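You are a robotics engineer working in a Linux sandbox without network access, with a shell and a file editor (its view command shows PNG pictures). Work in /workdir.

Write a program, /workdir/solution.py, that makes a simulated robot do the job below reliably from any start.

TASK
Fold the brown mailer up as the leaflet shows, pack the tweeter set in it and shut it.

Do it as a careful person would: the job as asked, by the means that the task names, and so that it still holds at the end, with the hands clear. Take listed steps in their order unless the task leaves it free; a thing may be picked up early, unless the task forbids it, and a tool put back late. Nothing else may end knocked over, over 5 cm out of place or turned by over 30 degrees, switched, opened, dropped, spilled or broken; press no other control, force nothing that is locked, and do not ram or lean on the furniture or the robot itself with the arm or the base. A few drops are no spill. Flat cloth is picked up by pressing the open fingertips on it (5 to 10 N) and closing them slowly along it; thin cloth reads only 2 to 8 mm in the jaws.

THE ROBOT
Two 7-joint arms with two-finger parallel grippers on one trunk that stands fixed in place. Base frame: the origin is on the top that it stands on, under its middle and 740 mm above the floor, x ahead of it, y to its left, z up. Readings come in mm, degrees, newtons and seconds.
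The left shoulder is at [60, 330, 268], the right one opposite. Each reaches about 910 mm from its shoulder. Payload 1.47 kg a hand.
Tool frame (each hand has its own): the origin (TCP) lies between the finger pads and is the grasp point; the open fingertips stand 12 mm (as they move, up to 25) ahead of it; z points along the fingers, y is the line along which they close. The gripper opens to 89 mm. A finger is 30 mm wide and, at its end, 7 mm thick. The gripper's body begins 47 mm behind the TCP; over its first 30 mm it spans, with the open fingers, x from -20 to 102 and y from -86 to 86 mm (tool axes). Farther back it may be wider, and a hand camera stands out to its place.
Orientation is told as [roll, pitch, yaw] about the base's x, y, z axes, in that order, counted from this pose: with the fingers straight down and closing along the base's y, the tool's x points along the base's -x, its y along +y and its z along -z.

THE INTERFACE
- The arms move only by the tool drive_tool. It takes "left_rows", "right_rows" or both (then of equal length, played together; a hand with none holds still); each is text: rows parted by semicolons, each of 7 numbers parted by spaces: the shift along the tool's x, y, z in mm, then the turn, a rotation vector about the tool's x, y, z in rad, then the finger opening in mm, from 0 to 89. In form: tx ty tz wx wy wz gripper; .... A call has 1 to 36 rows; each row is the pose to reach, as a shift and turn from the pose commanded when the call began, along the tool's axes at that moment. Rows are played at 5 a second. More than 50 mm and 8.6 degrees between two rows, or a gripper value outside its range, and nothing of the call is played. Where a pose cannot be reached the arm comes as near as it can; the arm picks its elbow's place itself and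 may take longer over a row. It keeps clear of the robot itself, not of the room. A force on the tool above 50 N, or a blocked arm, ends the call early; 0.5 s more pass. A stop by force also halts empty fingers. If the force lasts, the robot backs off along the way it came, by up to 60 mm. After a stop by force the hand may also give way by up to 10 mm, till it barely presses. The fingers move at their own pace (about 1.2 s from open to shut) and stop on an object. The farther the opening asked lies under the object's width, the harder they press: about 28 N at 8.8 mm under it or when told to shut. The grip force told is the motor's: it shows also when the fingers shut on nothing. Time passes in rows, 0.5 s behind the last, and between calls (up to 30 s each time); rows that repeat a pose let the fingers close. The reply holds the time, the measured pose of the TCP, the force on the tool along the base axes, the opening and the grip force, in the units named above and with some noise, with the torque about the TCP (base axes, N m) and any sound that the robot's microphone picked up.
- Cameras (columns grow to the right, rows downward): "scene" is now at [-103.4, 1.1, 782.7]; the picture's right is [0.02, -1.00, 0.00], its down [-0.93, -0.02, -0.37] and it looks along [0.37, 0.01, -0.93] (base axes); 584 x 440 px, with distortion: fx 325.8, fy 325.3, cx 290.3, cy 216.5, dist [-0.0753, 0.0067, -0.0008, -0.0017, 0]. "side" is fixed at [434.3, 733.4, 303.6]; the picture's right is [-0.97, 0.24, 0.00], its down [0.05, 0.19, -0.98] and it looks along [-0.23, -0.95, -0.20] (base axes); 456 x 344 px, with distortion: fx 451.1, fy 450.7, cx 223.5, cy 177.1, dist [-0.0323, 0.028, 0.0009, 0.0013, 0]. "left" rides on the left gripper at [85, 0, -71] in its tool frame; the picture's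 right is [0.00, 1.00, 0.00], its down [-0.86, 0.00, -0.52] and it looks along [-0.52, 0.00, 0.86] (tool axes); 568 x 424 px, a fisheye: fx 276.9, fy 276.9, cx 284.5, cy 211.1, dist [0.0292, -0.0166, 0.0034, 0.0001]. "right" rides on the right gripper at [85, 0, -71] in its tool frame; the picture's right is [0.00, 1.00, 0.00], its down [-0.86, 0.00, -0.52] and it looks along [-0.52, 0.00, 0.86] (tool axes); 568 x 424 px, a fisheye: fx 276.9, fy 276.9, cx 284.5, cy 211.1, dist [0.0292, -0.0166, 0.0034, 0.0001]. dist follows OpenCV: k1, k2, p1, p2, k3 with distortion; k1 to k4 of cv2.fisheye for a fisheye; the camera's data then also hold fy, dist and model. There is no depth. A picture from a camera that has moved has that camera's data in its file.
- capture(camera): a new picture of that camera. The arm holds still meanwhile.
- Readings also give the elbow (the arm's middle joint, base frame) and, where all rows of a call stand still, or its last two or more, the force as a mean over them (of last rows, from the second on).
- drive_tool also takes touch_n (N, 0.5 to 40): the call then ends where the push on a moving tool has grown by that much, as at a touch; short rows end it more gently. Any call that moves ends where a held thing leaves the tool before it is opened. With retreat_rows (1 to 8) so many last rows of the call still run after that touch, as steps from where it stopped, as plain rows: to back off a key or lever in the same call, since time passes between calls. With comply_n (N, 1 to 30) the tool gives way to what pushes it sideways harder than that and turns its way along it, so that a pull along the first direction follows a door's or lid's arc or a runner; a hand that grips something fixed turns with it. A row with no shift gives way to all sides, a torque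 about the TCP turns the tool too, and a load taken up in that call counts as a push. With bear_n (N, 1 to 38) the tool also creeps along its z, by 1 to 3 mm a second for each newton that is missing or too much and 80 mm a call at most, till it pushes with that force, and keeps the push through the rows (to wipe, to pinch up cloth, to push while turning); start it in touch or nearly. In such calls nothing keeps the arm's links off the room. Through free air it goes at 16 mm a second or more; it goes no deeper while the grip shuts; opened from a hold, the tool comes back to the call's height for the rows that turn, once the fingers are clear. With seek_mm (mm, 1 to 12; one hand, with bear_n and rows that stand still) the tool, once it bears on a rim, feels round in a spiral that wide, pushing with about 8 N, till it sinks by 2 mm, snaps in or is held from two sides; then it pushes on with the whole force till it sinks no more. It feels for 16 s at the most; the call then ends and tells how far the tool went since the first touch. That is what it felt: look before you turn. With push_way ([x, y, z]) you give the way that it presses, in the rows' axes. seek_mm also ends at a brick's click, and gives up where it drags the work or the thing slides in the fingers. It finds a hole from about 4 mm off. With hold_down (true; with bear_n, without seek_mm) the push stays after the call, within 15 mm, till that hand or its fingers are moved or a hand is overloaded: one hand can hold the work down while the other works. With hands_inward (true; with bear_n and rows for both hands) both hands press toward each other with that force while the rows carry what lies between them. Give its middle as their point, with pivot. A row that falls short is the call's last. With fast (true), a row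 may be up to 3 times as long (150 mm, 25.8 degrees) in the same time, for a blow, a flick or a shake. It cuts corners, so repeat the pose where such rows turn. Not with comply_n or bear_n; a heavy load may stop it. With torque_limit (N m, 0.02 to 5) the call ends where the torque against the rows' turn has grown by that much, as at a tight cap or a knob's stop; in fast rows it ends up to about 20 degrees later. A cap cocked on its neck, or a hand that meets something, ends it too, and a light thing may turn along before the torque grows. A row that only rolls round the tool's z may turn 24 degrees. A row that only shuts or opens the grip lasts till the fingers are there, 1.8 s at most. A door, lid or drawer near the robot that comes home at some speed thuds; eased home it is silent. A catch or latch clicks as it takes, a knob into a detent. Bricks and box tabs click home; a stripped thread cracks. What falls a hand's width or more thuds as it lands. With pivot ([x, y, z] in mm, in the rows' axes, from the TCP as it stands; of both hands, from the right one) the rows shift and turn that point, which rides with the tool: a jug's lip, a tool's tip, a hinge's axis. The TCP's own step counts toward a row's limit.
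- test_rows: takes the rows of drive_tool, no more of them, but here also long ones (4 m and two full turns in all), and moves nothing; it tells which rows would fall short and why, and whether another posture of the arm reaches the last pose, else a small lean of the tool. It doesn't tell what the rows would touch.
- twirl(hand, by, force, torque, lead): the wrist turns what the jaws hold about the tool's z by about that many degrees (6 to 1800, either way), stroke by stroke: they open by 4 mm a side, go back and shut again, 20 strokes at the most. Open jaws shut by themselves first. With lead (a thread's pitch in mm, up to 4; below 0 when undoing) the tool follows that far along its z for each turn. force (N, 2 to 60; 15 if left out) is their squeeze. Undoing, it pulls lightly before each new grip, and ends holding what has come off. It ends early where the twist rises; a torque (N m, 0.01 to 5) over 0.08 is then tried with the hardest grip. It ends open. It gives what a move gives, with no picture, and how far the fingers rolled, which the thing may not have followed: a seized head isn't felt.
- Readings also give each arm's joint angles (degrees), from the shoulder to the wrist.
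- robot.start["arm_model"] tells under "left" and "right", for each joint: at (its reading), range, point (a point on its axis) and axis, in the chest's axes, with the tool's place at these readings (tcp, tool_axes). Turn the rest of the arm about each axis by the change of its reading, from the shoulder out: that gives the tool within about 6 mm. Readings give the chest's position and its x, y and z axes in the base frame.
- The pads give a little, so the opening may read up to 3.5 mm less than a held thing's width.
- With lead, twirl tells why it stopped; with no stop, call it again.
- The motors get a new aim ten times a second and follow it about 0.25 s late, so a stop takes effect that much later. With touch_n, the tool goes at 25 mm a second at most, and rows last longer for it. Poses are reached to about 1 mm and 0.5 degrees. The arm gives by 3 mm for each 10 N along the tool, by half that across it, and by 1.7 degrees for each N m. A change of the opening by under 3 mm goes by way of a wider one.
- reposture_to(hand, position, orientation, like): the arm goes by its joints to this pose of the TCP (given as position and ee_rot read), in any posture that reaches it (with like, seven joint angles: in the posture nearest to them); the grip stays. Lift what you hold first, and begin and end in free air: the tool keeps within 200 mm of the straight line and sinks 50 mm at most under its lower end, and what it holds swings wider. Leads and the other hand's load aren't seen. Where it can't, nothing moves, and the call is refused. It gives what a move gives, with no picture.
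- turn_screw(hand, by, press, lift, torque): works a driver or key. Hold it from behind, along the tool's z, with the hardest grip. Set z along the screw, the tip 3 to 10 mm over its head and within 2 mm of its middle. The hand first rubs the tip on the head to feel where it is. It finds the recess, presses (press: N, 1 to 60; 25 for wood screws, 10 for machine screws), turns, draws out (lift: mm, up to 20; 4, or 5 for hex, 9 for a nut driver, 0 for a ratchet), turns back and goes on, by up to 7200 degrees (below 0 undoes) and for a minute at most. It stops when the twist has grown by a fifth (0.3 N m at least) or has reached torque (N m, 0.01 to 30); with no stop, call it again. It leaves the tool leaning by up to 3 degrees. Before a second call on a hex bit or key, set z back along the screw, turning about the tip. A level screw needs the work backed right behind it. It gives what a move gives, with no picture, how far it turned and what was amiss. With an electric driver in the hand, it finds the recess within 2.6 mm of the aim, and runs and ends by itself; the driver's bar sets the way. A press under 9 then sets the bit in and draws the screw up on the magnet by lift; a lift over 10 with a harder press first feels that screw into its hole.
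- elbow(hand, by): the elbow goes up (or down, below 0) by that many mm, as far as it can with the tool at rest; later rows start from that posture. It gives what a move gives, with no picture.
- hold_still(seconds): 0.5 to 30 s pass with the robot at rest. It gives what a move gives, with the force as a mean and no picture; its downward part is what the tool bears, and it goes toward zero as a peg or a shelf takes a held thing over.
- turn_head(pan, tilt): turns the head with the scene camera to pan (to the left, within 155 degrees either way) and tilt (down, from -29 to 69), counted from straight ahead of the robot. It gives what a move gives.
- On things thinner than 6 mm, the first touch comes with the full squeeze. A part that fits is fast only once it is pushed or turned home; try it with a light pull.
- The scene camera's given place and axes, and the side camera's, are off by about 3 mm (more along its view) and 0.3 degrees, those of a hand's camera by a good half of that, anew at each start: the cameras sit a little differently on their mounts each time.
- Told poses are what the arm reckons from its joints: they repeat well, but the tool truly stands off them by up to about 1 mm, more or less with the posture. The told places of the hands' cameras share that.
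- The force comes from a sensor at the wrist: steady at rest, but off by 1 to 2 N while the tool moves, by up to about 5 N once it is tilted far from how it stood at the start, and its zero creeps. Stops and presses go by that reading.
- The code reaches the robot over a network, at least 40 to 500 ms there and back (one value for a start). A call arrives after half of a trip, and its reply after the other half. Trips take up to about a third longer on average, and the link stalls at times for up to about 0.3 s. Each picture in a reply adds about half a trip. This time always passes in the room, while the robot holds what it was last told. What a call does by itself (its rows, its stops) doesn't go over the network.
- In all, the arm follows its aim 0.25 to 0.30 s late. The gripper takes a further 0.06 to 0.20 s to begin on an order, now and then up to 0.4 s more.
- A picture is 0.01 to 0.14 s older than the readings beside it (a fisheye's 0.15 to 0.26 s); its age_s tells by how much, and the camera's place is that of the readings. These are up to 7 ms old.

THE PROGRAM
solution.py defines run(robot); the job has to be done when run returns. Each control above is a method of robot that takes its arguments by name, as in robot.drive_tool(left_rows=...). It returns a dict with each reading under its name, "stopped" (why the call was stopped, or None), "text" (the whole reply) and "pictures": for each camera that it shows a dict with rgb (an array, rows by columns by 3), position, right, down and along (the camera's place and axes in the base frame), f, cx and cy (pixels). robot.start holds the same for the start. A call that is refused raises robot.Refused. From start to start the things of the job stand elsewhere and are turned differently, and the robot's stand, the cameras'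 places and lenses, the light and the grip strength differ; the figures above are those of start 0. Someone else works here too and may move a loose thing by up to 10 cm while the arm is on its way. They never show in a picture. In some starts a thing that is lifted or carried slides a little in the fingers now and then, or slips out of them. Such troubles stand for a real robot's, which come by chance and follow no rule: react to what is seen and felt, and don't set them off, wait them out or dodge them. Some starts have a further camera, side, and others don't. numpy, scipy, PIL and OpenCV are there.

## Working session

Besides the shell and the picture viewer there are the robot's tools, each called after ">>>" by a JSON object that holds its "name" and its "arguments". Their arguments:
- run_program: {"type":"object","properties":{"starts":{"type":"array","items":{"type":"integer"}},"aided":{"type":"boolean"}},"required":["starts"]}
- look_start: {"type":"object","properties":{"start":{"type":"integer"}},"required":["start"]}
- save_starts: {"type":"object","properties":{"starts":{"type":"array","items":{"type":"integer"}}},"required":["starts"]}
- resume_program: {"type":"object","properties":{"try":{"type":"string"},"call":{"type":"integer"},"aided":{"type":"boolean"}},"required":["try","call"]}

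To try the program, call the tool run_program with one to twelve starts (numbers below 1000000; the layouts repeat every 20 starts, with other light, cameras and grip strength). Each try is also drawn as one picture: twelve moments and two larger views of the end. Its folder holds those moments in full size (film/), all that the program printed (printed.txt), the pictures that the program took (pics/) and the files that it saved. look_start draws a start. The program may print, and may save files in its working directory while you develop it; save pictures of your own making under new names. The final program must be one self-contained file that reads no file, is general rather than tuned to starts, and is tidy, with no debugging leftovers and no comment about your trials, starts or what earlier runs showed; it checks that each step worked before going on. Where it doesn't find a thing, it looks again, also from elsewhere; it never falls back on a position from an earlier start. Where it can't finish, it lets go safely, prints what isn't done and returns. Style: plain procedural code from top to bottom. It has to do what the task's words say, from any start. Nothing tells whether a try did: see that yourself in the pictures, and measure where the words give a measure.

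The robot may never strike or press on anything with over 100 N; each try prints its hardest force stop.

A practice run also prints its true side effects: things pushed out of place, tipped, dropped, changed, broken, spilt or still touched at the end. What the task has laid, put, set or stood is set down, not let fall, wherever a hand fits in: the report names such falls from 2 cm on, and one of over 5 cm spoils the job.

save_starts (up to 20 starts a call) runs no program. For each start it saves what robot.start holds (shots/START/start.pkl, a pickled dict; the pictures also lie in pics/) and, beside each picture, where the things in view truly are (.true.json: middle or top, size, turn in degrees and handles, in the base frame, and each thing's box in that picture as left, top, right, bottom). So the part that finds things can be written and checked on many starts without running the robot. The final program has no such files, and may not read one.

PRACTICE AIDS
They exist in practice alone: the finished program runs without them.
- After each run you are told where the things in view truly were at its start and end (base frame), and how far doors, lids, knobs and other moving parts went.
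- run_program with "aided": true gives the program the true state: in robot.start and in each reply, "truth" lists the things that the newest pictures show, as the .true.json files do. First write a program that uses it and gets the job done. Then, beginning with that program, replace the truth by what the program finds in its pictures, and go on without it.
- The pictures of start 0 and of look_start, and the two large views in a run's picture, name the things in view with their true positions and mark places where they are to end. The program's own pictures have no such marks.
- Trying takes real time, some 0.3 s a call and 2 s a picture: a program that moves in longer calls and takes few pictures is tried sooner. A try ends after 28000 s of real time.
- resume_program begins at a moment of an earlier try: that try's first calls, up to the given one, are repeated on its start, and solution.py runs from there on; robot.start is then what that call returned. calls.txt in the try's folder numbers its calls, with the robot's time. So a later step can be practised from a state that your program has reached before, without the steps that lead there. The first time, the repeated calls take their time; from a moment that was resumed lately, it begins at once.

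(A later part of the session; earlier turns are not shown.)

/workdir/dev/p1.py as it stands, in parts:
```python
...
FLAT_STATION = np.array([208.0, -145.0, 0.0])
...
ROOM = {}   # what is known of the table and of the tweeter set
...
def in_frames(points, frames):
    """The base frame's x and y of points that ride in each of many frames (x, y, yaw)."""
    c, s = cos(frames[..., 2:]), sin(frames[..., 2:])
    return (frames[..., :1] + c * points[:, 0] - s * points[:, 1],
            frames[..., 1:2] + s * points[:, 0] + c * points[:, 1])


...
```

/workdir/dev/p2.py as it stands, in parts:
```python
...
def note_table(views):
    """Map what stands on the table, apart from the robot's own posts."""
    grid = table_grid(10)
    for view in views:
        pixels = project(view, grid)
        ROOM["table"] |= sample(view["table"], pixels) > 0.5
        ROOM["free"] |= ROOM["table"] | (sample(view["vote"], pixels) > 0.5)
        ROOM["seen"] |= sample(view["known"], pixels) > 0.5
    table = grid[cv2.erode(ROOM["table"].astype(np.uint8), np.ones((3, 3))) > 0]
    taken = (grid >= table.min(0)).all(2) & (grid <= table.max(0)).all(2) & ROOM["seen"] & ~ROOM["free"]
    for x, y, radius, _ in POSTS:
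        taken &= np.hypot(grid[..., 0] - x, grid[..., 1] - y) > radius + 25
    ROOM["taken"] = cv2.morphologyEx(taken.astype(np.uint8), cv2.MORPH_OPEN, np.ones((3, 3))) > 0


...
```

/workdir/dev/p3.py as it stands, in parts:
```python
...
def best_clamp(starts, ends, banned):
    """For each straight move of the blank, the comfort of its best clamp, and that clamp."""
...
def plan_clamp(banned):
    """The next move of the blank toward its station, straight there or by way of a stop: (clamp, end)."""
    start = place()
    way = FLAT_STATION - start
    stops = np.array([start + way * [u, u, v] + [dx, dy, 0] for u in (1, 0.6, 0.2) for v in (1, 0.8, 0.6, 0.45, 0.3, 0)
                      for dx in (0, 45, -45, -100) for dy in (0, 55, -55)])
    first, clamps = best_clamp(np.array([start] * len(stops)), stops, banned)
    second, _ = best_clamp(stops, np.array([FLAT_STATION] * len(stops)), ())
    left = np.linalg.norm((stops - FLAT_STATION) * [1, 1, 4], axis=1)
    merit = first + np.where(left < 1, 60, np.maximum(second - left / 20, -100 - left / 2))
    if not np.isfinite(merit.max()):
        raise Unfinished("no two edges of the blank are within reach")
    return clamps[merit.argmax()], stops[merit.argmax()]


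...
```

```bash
    drive(poses([(-2, 0.8, u) for u in np.linspace(0, 1, 15)[1:]]), mm=14, deg=4)
    drive(poses([(8, 0.8, 1), (8, 60, 1)]), mm=20)
    MODEL.update(zip(PLACE, end))


def check_blank():
    views = [capture(hand) for hand in HANDS]
    if find_blank(views) < 0.5:
        survey()
        withdraw()
    note_table(views)


def stands_at(station, mm=13, deg=5):
    return np.linalg.norm(place()[:2] - station[:2]) < mm and abs(wrap(MODEL["yaw"] - station[2])) < deg


def calibrate():
    """Work out how the hand cameras sit on their mounts, from views of the flat blank from several sides."""
    for _ in range(3):
        views = [capture(hand) for hand in HANDS]
        for hand in HANDS:
            for x, y, camera in ((290, 40 * SIDE[hand] - 20, (0, SIDE[hand])), (270, 30 * SIDE[hand] - 40, (1, 0))):
                travel(hand, (np.array([x, y, 280.0]), upright(camera), 89))
                views.append(capture(hand))
            rest(hand)
        start = {**MODEL, **{key: 0.0 for key in MODEL if key[0] == "mount"}}
        spread = {key: 2.5 if key[2] < 3 else 0.25 for key in MODEL if key[0] == "mount"}
        if refine(views, {**spread, "x": 10, "y": 10, "yaw": 4}, start) > 0.8:
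            return
        MODEL.update(start)
        check_blank()


E
cat > dev/p9.py <<'E'
# ---------------------------------------------------------------- the job

def step(what, action, check, done, tries=3):
    """Do a step till a look at its result shows it done."""
    for _ in range(tries):
        if done():
            return
        try:
            action()
        except (Mishap, BOT["robot"].Refused) as trouble:
            print("%s: %s" % (what, trouble))
        withdraw()
        check()
    if not done():
        raise Unfinished(what)


def begin(robot):
    BOT.update(robot=robot, reading=robot.start, holder=None)
    BOT["aim"] = {hand: (*measured(hand), min(89, max(0, width(hand)))) for hand in HANDS}
    MODEL.update({key: 0.0 for key in PLACE + HINGES})
    MODEL.update({("mount", hand, index): 0.0 for hand in HANDS for index in range(6)})
    ROOM.update({name: np.zeros(table_grid(10).shape[:2], bool) for name in ("table", "free", "seen")})


def run(robot):
    begin(robot)
    survey()
    ROOM["packer"] = "left" if ROOM["tweeter"][1] > MODEL["y"] else "right"
    withdraw()
    step("moving the tweeter set aside", park_tweeter, check_tweeter, tweeter_parked)
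    withdraw()
    check_blank()
    step("bringing the blank within reach", slide_blank, check_blank, lambda: stands_at(FLAT_STATION), 8)
    calibrate()
E
cat > dev/shim.py <<'E'


# ======== development shim ========
import pickle, time, traceback
np.set_printoptions(suppress=True, precision=1, linewidth=200)
_LOG = open("log.txt", "w"); _TR = open("trace.txt", "w")
_T = {}; _N = [0]; _VIEWS = {}
_NAMES = {"front": "front wall", "back": "back wall", "lid": "lid", "flap": "tuck flap"}
_SHORT = {"front": "FW", "back": "BW", "lid": "LID", "flap": "TF"}
for _s, _w in ((1, "right"), (-1, "left")):
    for _k, _n, _a in (("front ear", "front ear", "fe"), ("back ear", "back ear", "be"), ("outer", "outer wall", "o"), ("top", "wall top", "t"), ("inner", "inner wall", "i"), ("wing", "lid wing", "w")):
        _NAMES[_k, _s] = _w + " " + _n; _SHORT[_k, _s] = _w[0] + _a
def _log(*a):
    _LOG.write("#%d %.0f " % (_N[0], BOT.get("reading", {}).get("t", 0)) + " ".join(str(x) for x in a) + "\n"); _LOG.flush()
def _truth():
    m = _T.get("brown mailer"); o = {}
    if m: o.update(x=m["centre"][0], y=m["centre"][1], yaw=m["yaw"], tilt=m["tilt"])
    for k, n in _NAMES.items():
        if "brown mailer " + n in _T: o[k] = _T["brown mailer " + n]["now"]
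    return o
_last = {}
def _changes():
    t = _truth(); o = ""
    if "x" in t:
        m = (t["x"], t["y"], t["yaw"], t["tilt"])
        if _last.get("M") != m: o += " M=%g,%g,%g" % m[:3] + (" tilt%g" % m[3] if m[3] else ""); _last["M"] = m
    w = _T.get("tweeter set")
    if w:
        m = (*w["centre"], w["yaw"], w["tilt"])
        if _last.get("W") != m: o += " TW=%g,%g,%g,%g tilt%g" % m; _last["W"] = m
    for k in _NAMES:
        if k in t and abs(t[k] - _last.get(k, 0)) >= 1.5: o += " %s=%.0f" % (_SHORT[k], t[k]); _last[k] = t[k]
    return o
class _Proxy:
    def __init__(self, robot):
        self._r = robot; self.start = robot.start; self.Refused = robot.Refused; self._note(robot.start)
    def _note(self, r):
        for t in r.get("truth") or []: _T[t["name"]] = t
    def __getattr__(self, name):
        f = getattr(self._r, name)
        def call(**kw):
            _N[0] += 1
            r = f(**kw); self._note(r)
            import sys
            fr = sys._getframe(1); who = []
            while fr and len(who) < 2:
                n = fr.f_code.co_name
                if n not in ("drive", "go", "shift", "grip", "wrapped", "<listcomp>", "<lambda>", "step", "run", "_run", "wait"): who.append(n)
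                fr = fr.f_back
            o = "#%d %s %s" % (_N[0], r.get("t", ""), "<".join(who))
            if name == "test_rows": o += " " + r["text"][:300].replace("\n", " | ")
            if "left_position" in r and "yaw" in MODEL:
                old = BOT["reading"]; BOT["reading"] = r
                for h in HANDS:
                    if h + "_rows" in kw or kw.get("hand") == h or (name == "hold_still" and measured(h)[0][2] < 250):
                        o += " %s%s F%s g%.0f" % (h[0].upper(), fingertips(h), force(h), width(h))
                BOT["reading"] = old
                o += "".join(" !" + l[:150] for l in r["text"].split("\n") if l.startswith("heard") or "out of reach" in l)
                if r["stopped"]: o += " TOUCH" if "as much as was asked" in r["stopped"] else " STOP " + r["stopped"][:80]
            _TR.write(" ".join((o + " |" + _changes()).split()).replace("[ ", "[") + "\n"); _TR.flush()
            return r
        return call
def _versus():
    t = _truth(); o = "model %s" % place()
    if "x" in t: o += " err %s" % np.array([MODEL["x"] - t["x"], MODEL["y"] - t["y"], wrap(MODEL["yaw"] - t["yaw"])])
    return o + "".join(" %s=%.0f/%s" % (_SHORT[k], MODEL[k], "%.0f" % t[k] if k in t else "?") for k in _NAMES if abs(MODEL[k]) > 2.5 and abs(MODEL[k] - t.get(k, 999)) > 2.5 or abs(MODEL[k] - t.get(k, MODEL[k])) > 4)
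def _wrap(name, after):
    f = globals()[name]
    def wrapped(*a, **kw):
        before = dict(MODEL); t0 = time.process_time(); r = f(*a, **kw); after(r, a, kw, before, time.process_time() - t0); return r
    globals()[name] = wrapped
def _save_view(r, a, kw, before, dt):
    r["id"] = _N[0]
    with open("view_%03d.pkl" % _N[0], "wb") as f:
        pickle.dump(dict(picture={k: v for k, v in r.items() if k not in ("red", "brown", "table", "known", "behind", "vote")}, hand=a[0], other=measured(OTHER[a[0]]), model=before, truth=_truth(), tweeter=_T.get("tweeter set")), f)
_Q = []
_wrap("capture", _save_view)
_wrap("refine", lambda r, a, kw, b, dt: _Q.append(round(float(r), 2)))
def _seen(tag):
    def after(r, a, kw, b, dt):
        _log(tag, "q", _Q[:], "%.1fs" % dt, _versus()); _Q.clear()
    return after
_wrap("find_blank", _seen("blank"))
def _looked(r, a, kw, b, dt):
    with open("look_%03d.pkl" % _N[0], "wb") as f: pickle.dump(dict(ids=[v["id"] for v in r], args=a, kw=kw, before=b, after=dict(MODEL), truth=_truth()), f)
    _seen("look" + "".join(v["hand"][0].upper() for v in r))(r, a, kw, b, dt)
_wrap("look", _looked)
_wrap("calibrate", lambda *x: (_seen("calib")(*x), _log(np.array([[MODEL["mount", h, i] * (1 if i < 3 else 10) for i in range(6)] for h in HANDS]).ravel())))
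_S = []
_wrap("match_tweeter", lambda r, a, kw, b, dt: _S.append(round(float(r[0]), 2)))
def _tw(r, a, kw, b, dt):
    w = _T.get("tweeter set")
    _log("tweeter", _S[:], "%.1fs" % dt, r, "" if r is None or not w else "err %s" % np.array([r[0] - w["centre"][0], r[1] - w["centre"][1], wrap(2 * (r[2] - w["yaw"])) / 2])); _S.clear()
_wrap("find_tweeter", _tw)
_wrap("plan_clamp", lambda r, a, kw, b, dt: _log("clamp", [(e, s) for e, n, s in r[0]], "to", r[1], "%.1fs" % dt))
_wrap("tweeter_grasp", lambda r, a, kw, b, dt: _log("grasp", r[0], r[1][:, 2], r[2]))
_print = print
def print(*a):
    _print(*a); _log("PRINT", *a)
_run = run
def run(robot):
    try: _run(_Proxy(robot)); _log("end")
    except Exception: _log(traceback.format_exc()[-900:]); _print(traceback.format_exc()[-300:])
E
cat > dev/mk <<'E'
#!/bin/sh
cd /workdir; cat dev/p[0-9].py > dev/main.py; cat dev/main.py dev/shim.py $1 > solution.py; python3 -m py_compile solution.py
E
chmod +x dev/mk; dev/mk; cat > dev/t6.py <<'E'
import sys,pickle,json,time; sys.path.insert(0,'dev')
import main as m, numpy as np
np.set_printoptions(suppress=True,precision=1,linewidth=200)
for s in range(20):
    st=pickle.load(open('shots/%d/start.pkl'%s,'rb'))
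    class R: start=st
    m.begin(R)
    T={t['name']:t for t in json.load(open('shots/%d/pics/000_scene.true.json'%s))['things']}['brown mailer']
    V=[m.read_view(st['pictures'][h],h,m.measured(m.OTHER[h])) for h in m.HANDS]
    t0=time.time(); q=m.find_blank(V); t1=time.time()
    o='%d q%.2f %s'%(s,q,m.place()-[*T['centre'][:2],T['yaw']])
    for v in V:
        c=v['vote']>.5; o+=' card %.3f teal %.3f'%(np.median(v['brown'][c]) if c.any() else 0,np.median(v['brown'][v['table']>0]))
    m.MODEL.update(x=T['centre'][0],y=T['centre'][1],yaw=T['yaw']); m.ROOM['taken']=np.zeros_like(m.ROOM['free'])
    if s in(15,16):
        g=m.table_grid(10); m.ROOM['taken']=((g[...,0]>355)&(g[...,1]>-65))|(np.hypot(g[...,0]-435,g[...,1]+270)<55)
    print(o,'%.1fs'%(t1-t0))
    for i in range(5):
        if m.stands_at(m.FLAT_STATION): break
        t0=time.time(); c,e=m.plan_clamp([]); print('     ',[(a,st) for a,n,st in c],e,'%.1fs'%(time.time()-t0)); m.MODEL.update(zip(m.PLACE,e))
E
python3 dev/t6.py
```

```text
0 q0.94 [ 0.7 -3.6 -0.3] card 0.136 teal -0.076 card 0.131 teal -0.087 0.2s
      [((147.5, -76), (-1, 0, 3)), ((-147.5, -76), (1, 0, 28))] [ 268.2 -106.8   23. ] 0.4s
      [((45, 265), (1, 0, 3)), ((45, -109.7), (1, 0, 16))] [ 208. -145.    0.] 0.4s
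1 q0.81 [-0.4 -2.4  0.4] card 0.126 teal -0.081 card 0.135 teal -0.083 0.2s
      [((147.5, -76), (-1, 0, 3)), ((-147.5, -76), (1, 0, 28))] [ 245.8 -112.2   20.6] 0.4s
      [((45, 265), (1, 0, 3)), ((45, -109.7), (1, 0, 16))] [ 208. -145.    0.] 0.4s
2 q0.87 [-1.3 -4.1  0.3] card 0.123 teal -0.072 card 0.134 teal -0.079 0.2s
      [((147.5, -76), (-1, 0, 3)), ((-147.5, -76), (1, 0, 28))] [237.  -94.   20.8] 0.4s
      [((45, 265), (1, 0, 16)), ((45, -109.7), (1, 0, 16))] [ 208. -145.    0.] 0.4s
3 q0.60 [-2.4 -0.4  0.8] card 0.124 teal -0.081 card 0.125 teal -0.078 0.2s
      [((147.5, -76), (-1, 0, 3)), ((-147.5, -76), (1, 0, 28))] [253.  -90.   21.2] 0.4s
      [((45, 265), (1, 0, 16)), ((45, -109.7), (1, 0, 16))] [ 208. -145.    0.] 0.4s
4 q0.76 [ 0.2 -2.9 -0.8] card 0.134 teal -0.083 card 0.139 teal -0.085 0.2s
      [((147.5, -76), (-1, 0, 3)), ((-147.5, -76), (1, 0, 16))] [ 309.8 -108.4   16. ] 0.4s
      [((45, 265), (1, 0, 3)), ((45, -109.7), (1, 0, 16))] [ 208. -145.    0.] 0.4s
5 q0.93 [ 0.3 -3.1  0.4] card 0.132 teal -0.076 card 0.131 teal -0.088 0.2s
      [((147.5, -76), (-1, 0, 3)), ((-147.5, -76), (1, 0, 28))] [253.  -90.   14.2] 0.4s
      [((45, 265), (1, 0, 3)), ((45, -109.7), (1, 0, 16))] [ 208. -145.    0.] 0.4s
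6 q0.92 [ 4.5 -0.6 -0.6] card 0.110 teal -0.076 card 0.136 teal -0.082 0.2s
      [((147.5, -76), (-1, 0, 3)), ((-147.5, -76), (1, 0, 28))] [ 256.2 -106.8   15.8] 0.4s
      [((45, 265), (1, 0, 3)), ((45, -109.7), (1, 0, 16))] [ 208. -145.    0.] 0.4s
7 q0.85 [ 0.4 -1.6  0.8] card 0.133 teal -0.078 card 0.133 teal -0.085 0.2s
      [((147.5, -76), (-1, 0, 3)), ((-147.5, -76), (1, 0, 28))] [253.  -90.   15.8] 0.4s
      [((45, 265), (1, 0, 3)), ((45, -109.7), (1, 0, 16))] [ 208. -145.    0.] 0.4s
8 q0.66 [-3.8  2.8 -0.3] card 0.130 teal -0.078 card 0.132 teal -0.083 0.2s
      [((147.5, -76), (-1, 0, 3)), ((-147.5, -76), (1, 0, 28))] [253.  -90.   12.2] 0.4s
      [((45, 265), (1, 0, 3)), ((45, -109.7), (1, 0, 16))] [ 208. -145.    0.] 0.4s
9 q0.93 [ 2.  -1.3  0. ] card 0.133 teal -0.080 card 0.132 teal -0.088 0.2s
      [((147.5, -76), (-1, 0, 3)), ((-147.5, -76), (1, 0, 28))] [ 261.  -131.4   21.8] 0.5s
      [((45, 265), (1, 0, 3)), ((45, -109.7), (1, 0, 16))] [ 208. -145.    0.] 0.4s
10 q0.59 [ 0.1 -7.5  1.9] card 0.128 teal -0.072 card 0.135 teal -0.085 0.2s
      [((147.5, -76), (-1, 0, 3)), ((-147.5, -76), (1, 0, 28))] [ 281.8 -149.    19. ] 0.3s
      [((45, 265), (1, 0, 3)), ((45, -109.7), (1, 0, 16))] [ 208. -145.    0.] 0.4s
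11 q0.95 [ 1.1 -1.   0.3] card 0.131 teal -0.079 card 0.133 teal -0.084 0.2s
      [((147.5, 76), (-1, 0, 3)), ((-147.5, 76), (1, 0, 28))] [ 209.2 -183.2   21.2] 0.4s
      [((45, 265), (-1, 0, 3)), ((45, -109.7), (1, 0, 16))] [ 208. -145.    0.] 0.4s
12 q0.90 [ 0.8 -1.3  0.5] card 0.113 teal -0.078 card 0.134 teal -0.086 0.2s
      [((147.5, -76), (-1, 0, 3)), ((-147.5, -76), (1, 0, 28))] [253.  -90.   13.6] 0.4s
      [((45, 265), (1, 0, 3)), ((45, -109.7), (1, 0, 16))] [ 208. -145.    0.] 0.4s
13 q0.72 [ 2.9  2.3 -0.1] card 0.113 teal -0.076 card 0.106 teal -0.075 0.2s
      [((147.5, -76), (-1, 0, 3)), ((-147.5, -76), (1, 0, 28))] [253.  -90.   15.2] 0.4s
      [((45, 265), (1, 0, 3)), ((45, -109.7), (1, 0, 16))] [ 208. -145.    0.] 0.4s
14 q0.68 [ 0.1 -1.6 -0.1] card 0.131 teal -0.081 card 0.131 teal -0.086 0.2s
      [((45, 265), (1, -27, 28)), ((45, -109.7), (1, 0, 16))] [ 208. -145.    0.] 0.4s
15 q0.78 [-3.5 -3.8  0.6] card 0.136 teal -0.078 card 0.137 teal -0.078 0.2s
      [((-132, 177), (-1, -14, 28)), ((132, 177), (1, 0, 3))] [138.8 -74.  -18.2] 0.3s
      [((45, 265), (-1, 0, 3)), ((45, -109.7), (1, 0, 16))] [ 208. -145.    0.] 0.4s
16 q0.99 [-1.1 -0.8  0.3] card 0.137 teal -0.079 card 0.142 teal -0.078 0.2s
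      [((-132, 177), (-1, 0, 28)), ((132, 177), (1, 0, 3))] [ 59.6 -74.4 -35.2] 0.3s
      [((45, 265), (-1, 0, 3)), ((45, -109.7), (1, 0, 28))] [ 208. -145.    0.] 0.4s
17 q0.94 [ 1.  -2.3  0.2] card 0.137 teal -0.077 card 0.135 teal -0.082 0.2s
      [((147.5, 76), (-1, 0, 3)), ((-147.5, 76), (1, 0, 28))] [ 253.  -145.    16.8] 0.3s
      [((45, 265), (1, 0, 3)), ((45, -109.7), (1, 0, 16))] [ 208. -145.    0.] 0.4s
18 q0.89 [ 0.  -1.5  0.1] card 0.133 teal -0.085 card 0.133 teal -0.085 0.2s
      [((147.5, -76), (-1, 0, 3)), ((-147.5, -76), (1, 0, 28))] [ 265.4 -127.4   25.4] 0.4s
      [((45, 265), (1, 0, 3)), ((45, -109.7), (1, 0, 16))] [ 208. -145.    0.] 0.4s
19 q0.13 [-144.2  -71.4 -183.6] card 0.108 teal -0.079 card 0.105 teal -0.063 0.2s
      [((147.5, -76), (-1, 0, 3)), ((-147.5, -76), (1, 0, 28))] [ 253. -145.   40.] 0.4s
      [((45, 265), (-1, 0, 3)), ((45, -109.7), (1, 0, 16))] [ 208. -145.    0.] 0.4s
```

```bash
cd /workdir; python3 - <<'E'
import re
p='dev/p2.py'; s=open(p).read()
s=s.replace("""    taken = (grid >= table.min(0)).all(2) & (grid <= table.max(0)).all(2) & ROOM["seen"] & ~ROOM["free"]
""","""    ROOM["far edge"] = table[:, 0].max() + 10
    taken = (grid >= table.min(0)).all(2) & (grid <= table.max(0)).all(2) & ROOM["seen"] & ~ROOM["free"]
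""")
open(p,'w').write(s)
p='dev/p3.py'; s=open(p).read()
s=s.replace("""    first, clamps = best_clamp(np.array""","""    middle, _ = in_frames(np.array([[0, 55]]), stops)
    stops = stops[middle[:, 0] < max(ROOM["far edge"] - 70, FLAT_STATION[0] + 1)]
    first, clamps = best_clamp(np.array""")
open(p,'w').write(s)
E
dev/mk
```

```text
(no output)
```

>>> {"name": "run_program", "arguments": {"starts": [3,15,19,0], "aided": true}}

```text
start 3: the program ran to its end; ended at 161 s after 89 calls; force stops 1, the hardest at 50 N; side effects: none; picture: runs/052_start3/film.png
truly, at the start (base frame, mm): brown mailer middle [140.0, -47.0, 2.0], turned 106.0 degrees; tweeter set middle [186.0, 316.0, 19.0], turned -46.0 degrees; brown mailer inside top [136.0, -48.0, 3.0], turned 106.0 degrees; brown mailer left front ear middle [252.0, -139.0, 2.0], turned to -0.0 degrees (shut 90.0, open 0.0); brown mailer left inner wall middle [191.0, -223.0, 2.0], turned to 0.0 degrees (shut 90.0, open 0.0); brown mailer left wall top middle [183.0, -195.0, 2.0], turned to 0.0 degrees (shut 90.0, open 0.0); brown mailer left outer wall middle [175.0, -167.0, 2.0], turned to -0.0 degrees (shut 90.0, open 0.0); brown mailer right front ear middle [185.0, 91.0, 2.0], turned to -0.0 degrees (shut 90.0, open 0.0)
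truly, at the end (base frame, mm): brown mailer middle [188.0, -87.0, 2.0], turned 69.0 degrees; tweeter set middle [250.0, 400.0, 19.0], turned 0.0 degrees; brown mailer inside top [184.0, -86.0, 3.0], turned 69.0 degrees; brown mailer left front ear middle [222.0, -228.0, 2.0], turned to 0.0 degrees (shut 90.0, open 0.0); brown mailer front wall middle [265.0, -117.0, 2.0], turned to 0.0 degrees (shut 90.0, open 0.0); brown mailer left outer wall middle [143.0, -204.0, 2.0], turned to 0.0 degrees (shut 90.0, open 0.0); brown mailer right front ear middle [307.0, -5.0, 2.0], turned to 0.0 degrees (shut 90.0, open 0.0); brown mailer left wall top middle [133.0, -232.0, 2.0], turned to -0.0 degrees (shut 90.0, open 0.0); brown mailer left inner wall middle [122.0, -259.0, 2.0], turned to 0.0 degrees (shut 90.0, open 0.0); brown mailer left back ear middle [69.0, -170.0, 2.0], turned to 0.0 degrees (shut 90.0, open 0.0); brown mailer right outer wall middle [233.0, 29.0, 2.0], turned to 0.0 degrees (shut 90.0, open 0.0); brown mailer back wall middle [110.0, -58.0, 2.0], turned to -0.0 degrees (shut 90.0, open 0.0); brown mailer right wall top middle [243.0, 57.0, 2.0], turned to -0.0 degrees (shut 90.0, open 0.0); brown mailer right inner wall middle [254.0, 85.0, 2.0], turned to -0.0 degrees (shut 90.0, open 0.0); brown mailer left lid wing middle [-5.0, -128.0, 2.0], turned to 0.0 degrees (shut 90.0, open 0.0); brown mailer right back ear middle [154.0, 54.0, 2.0], turned to 0.0 degrees (shut 90.0, open 0.0)
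truly, parts that move: brown mailer left front ear turns from 90 (shut) to 0 (open) degrees: -0 at the start, -0.1 to -0 on the way, 0 at the end; brown mailer left inner wall turns from 90 (shut) to 0 (open) degrees: 0 at the start, 0 to 0 on the way, 0 at the end; brown mailer left wall top turns from 90 (shut) to 0 (open) degrees: 0 at the start, 0 to 0 on the way, -0 at the end; brown mailer left outer wall turns from 90 (shut) to 0 (open) degrees: -0 at the start, -0 to -0 on the way, 0 at the end; brown mailer right front ear turns from 90 (shut) to 0 (open) degrees: -0 at the start, -0 to -0 on the way, 0 at the end; brown mailer right inner wall turns from 90 (shut) to 0 (open) degrees: 0 at the start, 0 to 0 on the way, -0 at the end; brown mailer right wall top turns from 90 (shut) to 0 (open) degrees: 0 at the start, 0 to 0 on the way, -0 at the end; brown mailer right outer wall turns from 90 (shut) to 0 (open) degrees: -0 at the start, -0 to -0 on the way, 0 at the end
bringing the blank within reach: stopped in row 10 (left hand): the force on the tool passed its limit at 50 N (the readings are from after the stop)
None))
    ~~^^^^^^^^^^^^^^^^^^^^^^^^^^
  File "solution.py", line 281, in go
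    return drive({hand: poses}, **options)
  File "solution.py", line 274, in drive
    raise Mishap(stop.split(";")[0])
<run_path>.Mishap: stopped in row 1 (right hand): the arm was blocked (forearm on something outside)

start 15: the program ran to its end; ended at 295 s after 143 calls; force stops 0; side effects: none; picture: runs/052_start15/film.png
truly, at the start (base frame, mm): brown mailer middle [35.0, 170.0, 2.0], turned -91.0 degrees; tweeter set middle [220.0, -44.0, 19.0], turned -104.0 degrees; brown mailer inside top [39.0, 170.0, 3.0], turned -91.0 degrees; leaflet middle [458.0, 246.0, 133.0], turned -80.0 degrees; brown mailer tuck flap middle [277.0, 166.0, 2.0], turned to -0.0 degrees (shut 90.0, open 0.0); brown mailer right lid wing middle [199.0, 61.0, 2.0], turned to 0.0 degrees (shut 90.0, open 0.0); tape dispenser middle [440.0, 680.0, 36.0], turned -75.0 degrees; brown mailer lid middle [199.0, 167.0, 2.0], turned to -0.0 degrees (shut 90.0, open 0.0); brown mailer right back ear middle [114.0, 49.0, 2.0], turned to 0.0 degrees (shut 90.0, open 0.0); duct tape middle [440.0, -270.0, 24.0], turned -90.0 degrees; brown mailer left lid wing middle [202.0, 274.0, 2.0], turned to 0.0 degrees (shut 90.0, open 0.0); brown mailer back wall middle [118.0, 169.0, 2.0], turned to -0.0 degrees (shut 90.0, open 0.0)
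truly, at the end (base frame, mm): brown mailer middle [210.0, -141.0, 2.0], turned 0.0 degrees; tweeter set middle [221.0, -340.0, 19.0], turned 180.0 degrees; brown mailer inside top [210.0, -137.0, 3.0], turned 0.0 degrees; leaflet middle [468.0, 251.0, 133.0], turned -78.0 degrees; brown mailer right front ear middle [329.0, -223.0, 2.0], turned to 0.1 degrees (shut 90.0, open 0.0); brown mailer front wall middle [209.0, -224.0, 2.0], turned to -0.3 degrees (shut 90.0, open 0.0); brown mailer right outer wall middle [335.0, -142.0, 2.0], turned to -0.0 degrees (shut 90.0, open 0.0); brown mailer right wall top middle [365.0, -142.0, 2.0], turned to 0.0 degrees (shut 90.0, open 0.0); duct tape middle [440.0, -270.0, 24.0], turned -90.0 degrees; brown mailer tuck flap middle [211.0, 101.0, 2.0], turned to -0.2 degrees (shut 90.0, open 0.0); brown mailer right inner wall middle [394.0, -142.0, 2.0], turned to 0.0 degrees (shut 90.0, open 0.0); brown mailer right back ear middle [330.0, -60.0, 2.0], turned to 0.1 degrees (shut 90.0, open 0.0); brown mailer back wall middle [210.0, -58.0, 2.0], turned to 0.1 degrees (shut 90.0, open 0.0); brown mailer left front ear middle [90.0, -222.0, 2.0], turned to 0.1 degrees (shut 90.0, open 0.0); brown mailer right lid wing middle [317.0, 24.0, 2.0], turned to 0.0 degrees (shut 90.0, open 0.0); brown mailer lid middle [211.0, 24.0, 2.0], turned to 0.0 degrees (shut 90.0, open 0.0)
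truly, parts that move: brown mailer tuck flap turns from 90 (shut) to 0 (open) degrees: -0 at the start, -0.2 to -0 on the way, -0.2 at the end; brown mailer right lid wing turns from 90 (shut) to 0 (open) degrees: 0 at the start, 0 to 0 on the way, 0 at the end; brown mailer lid turns from 90 (shut) to 0 (open) degrees: -0 at the start, -0 to -0 on the way, 0 at the end; brown mailer right back ear turns from 90 (shut) to 0 (open) degrees: 0 at the start, 0 to 0.1 on the way, 0.1 at the end; brown mailer left lid wing turns from 90 (shut) to 0 (open) degrees: 0 at the start, 0 to 0.5 on the way, 0.5 at the end; brown mailer back wall turns from 90 (shut) to 0 (open) degrees: -0 at the start, -0 to 0.1 on the way, 0.1 at the end; brown mailer left back ear turns from 90 (shut) to 0 (open) degrees: 0 at the start, 0 to 0.1 on the way, 0.1 at the end; brown mailer left outer wall turns from 90 (shut) to 0 (open) degrees: -0 at the start, -0 to -0 on the way, -0 at the end

start 19: the program ran to its end; ended at 173 s after 91 calls; force stops 0; side effects: none; picture: runs/052_start19/film.png
truly, at the start (base frame, mm): brown mailer middle [147.0, -83.0, 2.0], turned 100.0 degrees; tweeter set middle [0.0, 153.0, 19.0], turned 118.0 degrees; brown mailer inside top [143.0, -84.0, 3.0], turned 100.0 degrees; brown mailer right front ear middle [207.0, 49.0, 2.0], turned to -0.0 degrees (shut 90.0, open 0.0); brown mailer front wall middle [229.0, -69.0, 2.0], turned to 0.0 degrees (shut 90.0, open 0.0); brown mailer left front ear middle [249.0, -187.0, 2.0], turned to -0.0 degrees (shut 90.0, open 0.0); brown mailer left inner wall middle [179.0, -265.0, 2.0], turned to 0.0 degrees (shut 90.0, open 0.0); brown mailer left wall top middle [174.0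, -236.0, 2.0], turned to 0.0 degrees (shut 90.0, open 0.0); brown mailer right outer wall middle [126.0, 40.0, 2.0], turned to -0.0 degrees (shut 90.0, open 0.0); brown mailer right wall top middle [120.0, 69.0, 2.0], turned to 0.0 degrees (shut 90.0, open 0.0); brown mailer left outer wall middle [169.0, -207.0, 2.0], turned to -0.0 degrees (shut 90.0, open 0.0); brown mailer right inner wall middle [115.0, 98.0, 2.0], turned to 0.0 degrees (shut 90.0, open 0.0)
truly, at the end (base frame, mm): brown mailer middle [147.0, -83.0, 2.0], turned 100.0 degrees; tweeter set middle [156.0, 223.0, 19.0], turned 134.0 degrees; brown mailer inside top [143.0, -84.0, 3.0], turned 100.0 degrees; brown mailer left front ear middle [249.0, -187.0, 2.0], turned to -0.0 degrees (shut 90.0, open 0.0); brown mailer left inner wall middle [179.0, -265.0, 2.0], turned to 0.0 degrees (shut 90.0, open 0.0); brown mailer left wall top middle [174.0, -236.0, 2.0], turned to 0.0 degrees (shut 90.0, open 0.0); brown mailer left outer wall middle [169.0, -207.0, 2.0], turned to -0.0 degrees (shut 90.0, open 0.0); brown mailer front wall middle [229.0, -69.0, 2.0], turned to 0.0 degrees (shut 90.0, open 0.0); brown mailer left back ear middle [88.0, -215.0, 2.0], turned to 0.0 degrees (shut 90.0, open 0.0); brown mailer right front ear middle [207.0, 49.0, 2.0], turned to -0.0 degrees (shut 90.0, open 0.0); brown mailer right inner wall middle [115.0, 98.0, 2.0], turned to 0.0 degrees (shut 90.0, open 0.0); brown mailer right wall top middle [120.0, 69.0, 2.0], turned to 0.0 degrees (shut 90.0, open 0.0); brown mailer right outer wall middle [126.0, 40.0, 2.0], turned to -0.0 degrees (shut 90.0, open 0.0); brown mailer back wall middle [65.0, -98.0, 2.0], turned to -0.0 degrees (shut 90.0, open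 0.0); brown mailer left lid wing middle [3.0, -217.0, 2.0], turned to 0.0 degrees (shut 90.0, open 0.0); brown mailer right back ear middle [46.0, 20.0, 2.0], turned to 0.0 degrees (shut 90.0, open 0.0)
truly, parts that move: brown mailer right front ear turns from 90 (shut) to 0 (open) degrees: -0 at the start, -0 to -0 on the way, -0 at the end; brown mailer front wall turns from 90 (shut) to 0 (open) degrees: 0 at the start, 0 to 0 on the way, 0 at the end; brown mailer left front ear turns from 90 (shut) to 0 (open) degrees: -0 at the start, -0 to -0 on the way, -0 at the end; brown mailer left inner wall turns from 90 (shut) to 0 (open) degrees: 0 at the start, 0 to 0 on the way, 0 at the end; brown mailer left wall top turns from 90 (shut) to 0 (open) degrees: 0 at the start, 0 to 0 on the way, 0 at the end; brown mailer right outer wall turns from 90 (shut) to 0 (open) degrees: -0 at the start, -0 to -0 on the way, -0 at the end; brown mailer right wall top turns from 90 (shut) to 0 (open) degrees: 0 at the start, 0 to 0 on the way, 0 at the end; brown mailer left outer wall turns from 90 (shut) to 0 (open) degrees: -0 at the start, -0 to -0 on the way, -0 at the end
moving the tweeter set aside: the left hand fell 219 mm short
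moving the tweeter set aside: the left hand fell 175 mm short
moving the tweeter set aside: the fingers came down on the tweeter set
, in run
    step("moving the tweeter set aside", park_tweeter, check_tweeter, tweeter_parked)
    ~~~~^^^^^^^^^^^^^^^^^^^^^^^^^^^^^^^^^^^^^^^^^^^^^^^^^^^^^^^^^^^^^^^^^^^^^^^^^^^^^
  File "solution.py", line 852, in step
    raise Unfinished(what)
<run_path>.Unfinished: moving the tweeter set aside

start 0: the program ran to its end; ended at 332 s after 166 calls; force stops 0; side effects: none; picture: runs/052_start0/film.png
truly, at the start (base frame, mm): brown mailer middle [227.0, -166.0, 2.0], turned 115.0 degrees; tweeter set middle [171.0, 163.0, 19.0], turned -160.0 degrees; brown mailer inside top [223.0, -167.0, 3.0], turned 115.0 degrees; brown mailer left inner wall middle [304.0, -333.0, 2.0], turned to 0.0 degrees (shut 90.0, open 0.0); brown mailer left front ear middle [351.0, -240.0, 2.0], turned to -0.0 degrees (shut 90.0, open 0.0); brown mailer left wall top middle [291.0, -306.0, 2.0], turned to 0.0 degrees (shut 90.0, open 0.0); brown mailer front wall middle [302.0, -131.0, 2.0], turned to 0.0 degrees (shut 90.0, open 0.0); brown mailer left outer wall middle [279.0, -279.0, 2.0], turned to -0.0 degrees (shut 90.0, open 0.0); brown mailer right front ear middle [251.0, -23.0, 2.0], turned to -0.0 degrees (shut 90.0, open 0.0); brown mailer left back ear middle [202.0, -309.0, 2.0], turned to 0.0 degrees (shut 90.0, open 0.0); brown mailer right outer wall middle [174.0, -52.0, 2.0], turned to -0.0 degrees (shut 90.0, open 0.0); brown mailer right wall top middle [162.0, -25.0, 2.0], turned to 0.0 degrees (shut 90.0, open 0.0); brown mailer right inner wall middle [150.0, 2.0, 2.0], turned to 0.0 degrees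 (shut 90.0, open 0.0)
truly, at the end (base frame, mm): brown mailer middle [218.0, -144.0, 2.0], turned 2.0 degrees; tweeter set middle [225.0, 340.0, 19.0], turned -180.0 degrees; brown mailer inside top [218.0, -140.0, 3.0], turned 2.0 degrees; brown mailer front wall middle [221.0, -227.0, 2.0], turned to -0.5 degrees (shut 90.0, open 0.0); brown mailer right front ear middle [341.0, -221.0, 2.0], turned to 0.1 degrees (shut 90.0, open 0.0); brown mailer right outer wall middle [343.0, -139.0, 2.0], turned to 0.0 degrees (shut 90.0, open 0.0); brown mailer right wall top middle [373.0, -138.0, 2.0], turned to 0.0 degrees (shut 90.0, open 0.0); brown mailer tuck flap middle [209.0, 98.0, 2.0], turned to -0.3 degrees (shut 90.0, open 0.0); brown mailer right inner wall middle [402.0, -137.0, 2.0], turned to -0.0 degrees (shut 90.0, open 0.0); brown mailer back wall middle [215.0, -61.0, 2.0], turned to 0.1 degrees (shut 90.0, open 0.0); brown mailer right back ear middle [334.0, -58.0, 2.0], turned to 0.0 degrees (shut 90.0, open 0.0); brown mailer left front ear middle [101.0, -230.0, 2.0], turned to 0.0 degrees (shut 90.0, open 0.0); brown mailer left outer wall middle [93.0, -149.0, 2.0], turned to 0.0 degrees (shut 90.0, open 0.0); brown mailer right lid wing middle [318.0, 26.0, 2.0], turned to 0.1 degrees (shut 90.0, open 0.0); brown mailer lid middle [212.0, 20.0, 2.0], turned to 0.1 degrees (shut 90.0, open 0.0); brown mailer left wall top middle [63.0, -150.0, 2.0], turned to 0.9 degrees (shut 90.0, open 0.0)
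truly, parts that move: brown mailer left inner wall turns from 90 (shut) to 0 (open) degrees: 0 at the start, 0 to 0.7 on the way, 0.7 at the end; brown mailer left front ear turns from 90 (shut) to 0 (open) degrees: -0 at the start, -0 to -0 on the way, 0 at the end; brown mailer left wall top turns from 90 (shut) to 0 (open) degrees: 0 at the start, 0 to 1.2 on the way, 0.9 at the end; brown mailer front wall turns from 90 (shut) to 0 (open) degrees: 0 at the start, -0.5 to 0.1 on the way, -0.5 at the end; brown mailer left outer wall turns from 90 (shut) to 0 (open) degrees: -0 at the start, -0 to -0 on the way, 0 at the end; brown mailer right front ear turns from 90 (shut) to 0 (open) degrees: -0 at the start, -0.1 to 0.1 on the way, 0.1 at the end; brown mailer left back ear turns from 90 (shut) to 0 (open) degrees: 0 at the start, 0 to 0 on the way, 0 at the end; brown mailer right outer wall turns from 90 (shut) to 0 (open) degrees: -0 at the start, -0 to -0 on the way, 0 at the end
```

```bash
cd /workdir; for d in $(ls -d runs/* | tail -4); do echo == $d; cut -c1-220 $d/log.txt; done
```

```text
== runs/052_start0
#13 26 tweeter [0.83, 0.87] 0.9s [169.7 165.7  20. ] err [-1.3  2.7  0. ]
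#13 26 blank q [0.7] 0.2s model [ 225.  -163.7  114.5] err [-2.   2.3 -0.5]
#17 34 grasp [ 0.   0.  12.1] [-0.2 -0.  -1. ] [225. 340.   0.]
#21 44 tweeter [0.82, 0.83] 0.1s [170.1 164.7  20. ] err [-0.9  1.7  0. ]
#38 73 tweeter [0.83, 0.87] 0.1s [224.9 336.    0. ] err [-0.1 -4.   0. ]
#40 73 blank q [0.92] 0.2s model [ 226.7 -169.1  114.5] err [-0.3 -3.1 -0.5]
#40 73 clamp [((147.5, -76), (-1, 0, 3)), ((-147.5, -76), (1, 0, 28))] to [ 268.  -109.3   22.9] 0.4s
#66 133 blank q [0.91] 0.2s model [ 197.  -120.4   75.4] err [ 1.  -3.4  0.4]
#66 133 clamp [((147.5, -76), (-1, 0, 3)), ((-147.5, -76), (1, 0, 28))] to [253.  -90.   15.1] 0.4s
#93 191 blank q [0.95] 0.2s model [229.5 -84.6  32.1] err [-0.5 -3.6  0.1]
#93 191 clamp [((45, 265), (1, 0, 16)), ((45, -109.7), (1, 0, 16))] to [ 208. -145.    0.] 0.4s
#118 235 blank q [0.94] 0.2s model [ 237.6 -138.5    9.4] err [-0.4 -3.5 -0.6]
#118 235 clamp [((45, 265), (1, 0, 3)), ((45, -109.7), (1, 0, 16))] to [ 208. -145.    0.] 0.2s
#144 281 blank q [0.95] 0.2s model [ 217.8 -147.3    2. ] err [-0.2 -3.3  0. ]
#166 332 calib q [0.96] 0.4s model [ 218.2 -144.1    2.3] err [ 0.2 -0.1  0.3]
#166 332 [-1.8  0.2 -0.  -1.3 -2.3  2.2 -2.7  0.8 -1.8  1.  -2.5  1.8]
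#166 332 end
== runs/052_start15
#13 25 tweeter [0.85, 0.87] 0.8s [215.8 -45.6  76. ] err [-4.2 -1.6  0. ]
#13 25 blank q [0.74] 0.2s model [ 34.4 170.1 -91. ] err [-0.6  0.1  0. ]
#17 32 grasp [ 0.   0.  12.1] [-0.2 -0.  -1. ] [ 225. -340.    0.]
#20 38 tweeter [0.78, 0.81] 0.1s [219.8 -41.3  76. ] err [-0.2  2.7  0. ]
#37 68 tweeter [0.85, 0.88] 0.1s [ 218.  -340.8    0. ] err [-3.  -0.8  0. ]
#39 68 blank q [0.84] 0.2s model [ 35.7 170.2 -91.3] err [ 0.7  0.2 -0.3]
#39 68 clamp [((-132, 177), (-1, -14, 16)), ((132, 177), (1, 0, 3))] to [208.  -90.  -18.3] 0.3s
#66 127 blank q [0.81] 0.2s model [202.8 -91.5 -19.5] err [-2.2 -1.5 -0.5]
#66 127 clamp [((45, 265), (-1, 0, 3)), ((45, -109.7), (1, 0, 16))] to [ 208. -145.    0.] 0.3s
#93 185 blank q [0.84] 0.1s model [ 192.6 -129.9   -6.1] err [-2.4 -0.9 -0.1]
#93 185 clamp [((45, 265), (-1, 0, 3)), ((45, -109.7), (1, 0, 16))] to [ 208. -145.    0.] 0.2s
#121 243 blank q [0.85] 0.2s model [ 206.7 -142.1   -0.3] err [-3.3 -1.1 -0.3]
#143 295 calib q [0.93] 0.4s model [ 208.5 -141.3   -0.5] err [-1.5 -0.3 -0.5]
#143 295 [-1.5 -0.9  0.2 -1.4 -0.1 -0.5 -0.4 -1.3 -2.5  1.7  1.5 -3.2]
#143 295 end
== runs/052_start19
#13 26 tweeter [0.79, 0.82] 0.9s [  0.9 155.8 -63. ] err [ 0.9  2.8 -1. ]
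#13 26 blank q [0.73] 0.2s model [148.  -84.   99.9] err [ 1.  -1.  -0.1]
#17 33 grasp [ 0.   0.  12.1] [-0.2 -0.  -1. ] [205. 340.   0.]
#20 39 tweeter [0.74, 0.8] 0.1s [ -1.5 153.7 -63. ] err [-1.5  0.7 -1. ]
#25 50 PRINT moving the tweeter set aside: the left hand fell 219 mm short
#33 62 tweeter [0.32, 0.34] 0.1s None 
#33 62 tweeter [0.42, 0.43] 0.5s None 
#41 78 tweeter [0.83, 0.84] 0.1s [ 46.4 197.7 -50. ] err [0.4 2.7 0. ]
#41 78 grasp [ 0.   0.  15.1] [-0.4 -0.  -0.9] [205. 340.   0.]
#44 84 tweeter [0.73, 0.75] 0.1s [ 44.7 195.  -50. ] err [-1.3  0.   0. ]
#49 92 PRINT moving the tweeter set aside: the left hand fell 175 mm short
#60 112 tweeter [0.33, 0.39] 0.1s None 
#60 112 tweeter [0.44, 0.46] 0.5s None 
#68 129 tweeter [0.79, 0.83] 0.2s [105.5 206.7 -47. ] err [ 6.5 -4.3  0. ]
#68 129 grasp [ 0.   0.  15.1] [-0.4 -0.  -0.9] [205. 340.   0.]
#71 134 tweeter [0.72, 0.77] 0.1s [ 98.  210.9 -47. ] err [-1.  -0.1  0. ]
#73 138 PRINT moving the tweeter set aside: the fingers came down on the tweeter set
#83 155 tweeter [0.58, 0.59] 0.1s None 
#83 155 tweeter [0.57, 0.59] 0.5s None 
#91 172 tweeter [0.8, 0.85] 0.1s [156.  224.4 -47. ] err [-0.   1.4 -1. ]
#91 172 Traceback (most recent call last):
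  File "solution.py", line 974, in run
    try: _run(_Proxy(robot)); _log("end")
         ~~~~^^^^^^^^^^^^^^^
  File "solution.py", line 868, in run
    step("moving the tweeter set aside", park_tweeter, check_tweeter, tweeter_parked)
    ~~~~^^^^^^^^^^^^^^^^^^^^^^^^^^^^^^^^^^^^^^^^^^^^^^^^^^^^^^^^^^^^^^^^^^^^^^^^^^^^^
  File "solution.py", line 852, in step
    raise Unfinished(what)
<run_path>.Unfinished: moving the tweeter set aside

== runs/052_start3
#13 24 tweeter [0.76, 0.82] 1.0s [188.3 314.8 -46. ] err [ 2.3 -1.2  0. ]
#13 24 blank q [0.82] 0.2s model [140.3 -45.6 106. ] err [0.3 1.4 0. ]
#17 31 grasp [ 0.   0.  15.1] [-0.4 -0.  -0.9] [250. 400.   0.]
#20 38 tweeter [0.66, 0.72] 0.1s [185.4 314.8 -46. ] err [-0.6 -1.2  0. ]
#37 62 tweeter [0.75, 0.79] 0.1s [250.1 401.    0. ] err [0.1 1.  0. ]
#39 62 blank q [0.67] 0.2s model [138.5 -46.9 106.3] err [-1.5  0.1  0.3]
#39 62 clamp [((147.5, -76), (-1, 0, 3)), ((-147.5, -76), (1, 0, 28))] to [253.  -90.   21.3] 0.4s
#52 90 PRINT bringing the blank within reach: stopped in row 10 (left hand): the force on the tool passed its limit at 50 N (the readings are from after the stop)
#66 113 blank q [0.73] 0.2s model [144.2 -50.2  93.8] err [-1.8  3.8  0.8]
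#66 113 clamp [((147.5, -76), (-1, 0, 3)), ((-147.5, -76), (1, 0, 28))] to [ 253.  -145.    37.5] 0.3s
#89 161 e 871, in run
    step("bringing the blank within reach", slide_blank, check_blank, lambda: stands_at(FLAT_STATION), 8)
    ~~~~^^^^^^^^^^^^^^^^^^^^^^^^^^^^^^^^^^^^^^^^^^^^^^^^^^^^^^^^^^^^^^^^^^^^^^^^^^^^^^^^^^^^^^^^^^^^^^^^^
  File "solution.py", line 849, in step
    withdraw()
    ~~~~~~~~^^
  File "solution.py", line 379, in withdraw
    rest(hand)
    ~~~~^^^^^^
  File "solution.py", line 358, in rest
    travel(hand, pose)
    ~~~~~~^^^^^^^^^^^^
  File "solution.py", line 331, in travel
    settle(hand)
    ~~~~~~^^^^^^
  File "solution.py", line 294, in settle
    go(hand, (None, None, None))
    ~~^^^^^^^^^^^^^^^^^^^^^^^^^^
  File "solution.py", line 281, in go
    return drive({hand: poses}, **options)
  File "solution.py", line 274, in drive
    raise Mishap(stop.split(";")[0])
<run_path>.Mishap: stopped in row 1 (right hand): the arm was blocked (forearm on something outside)
```

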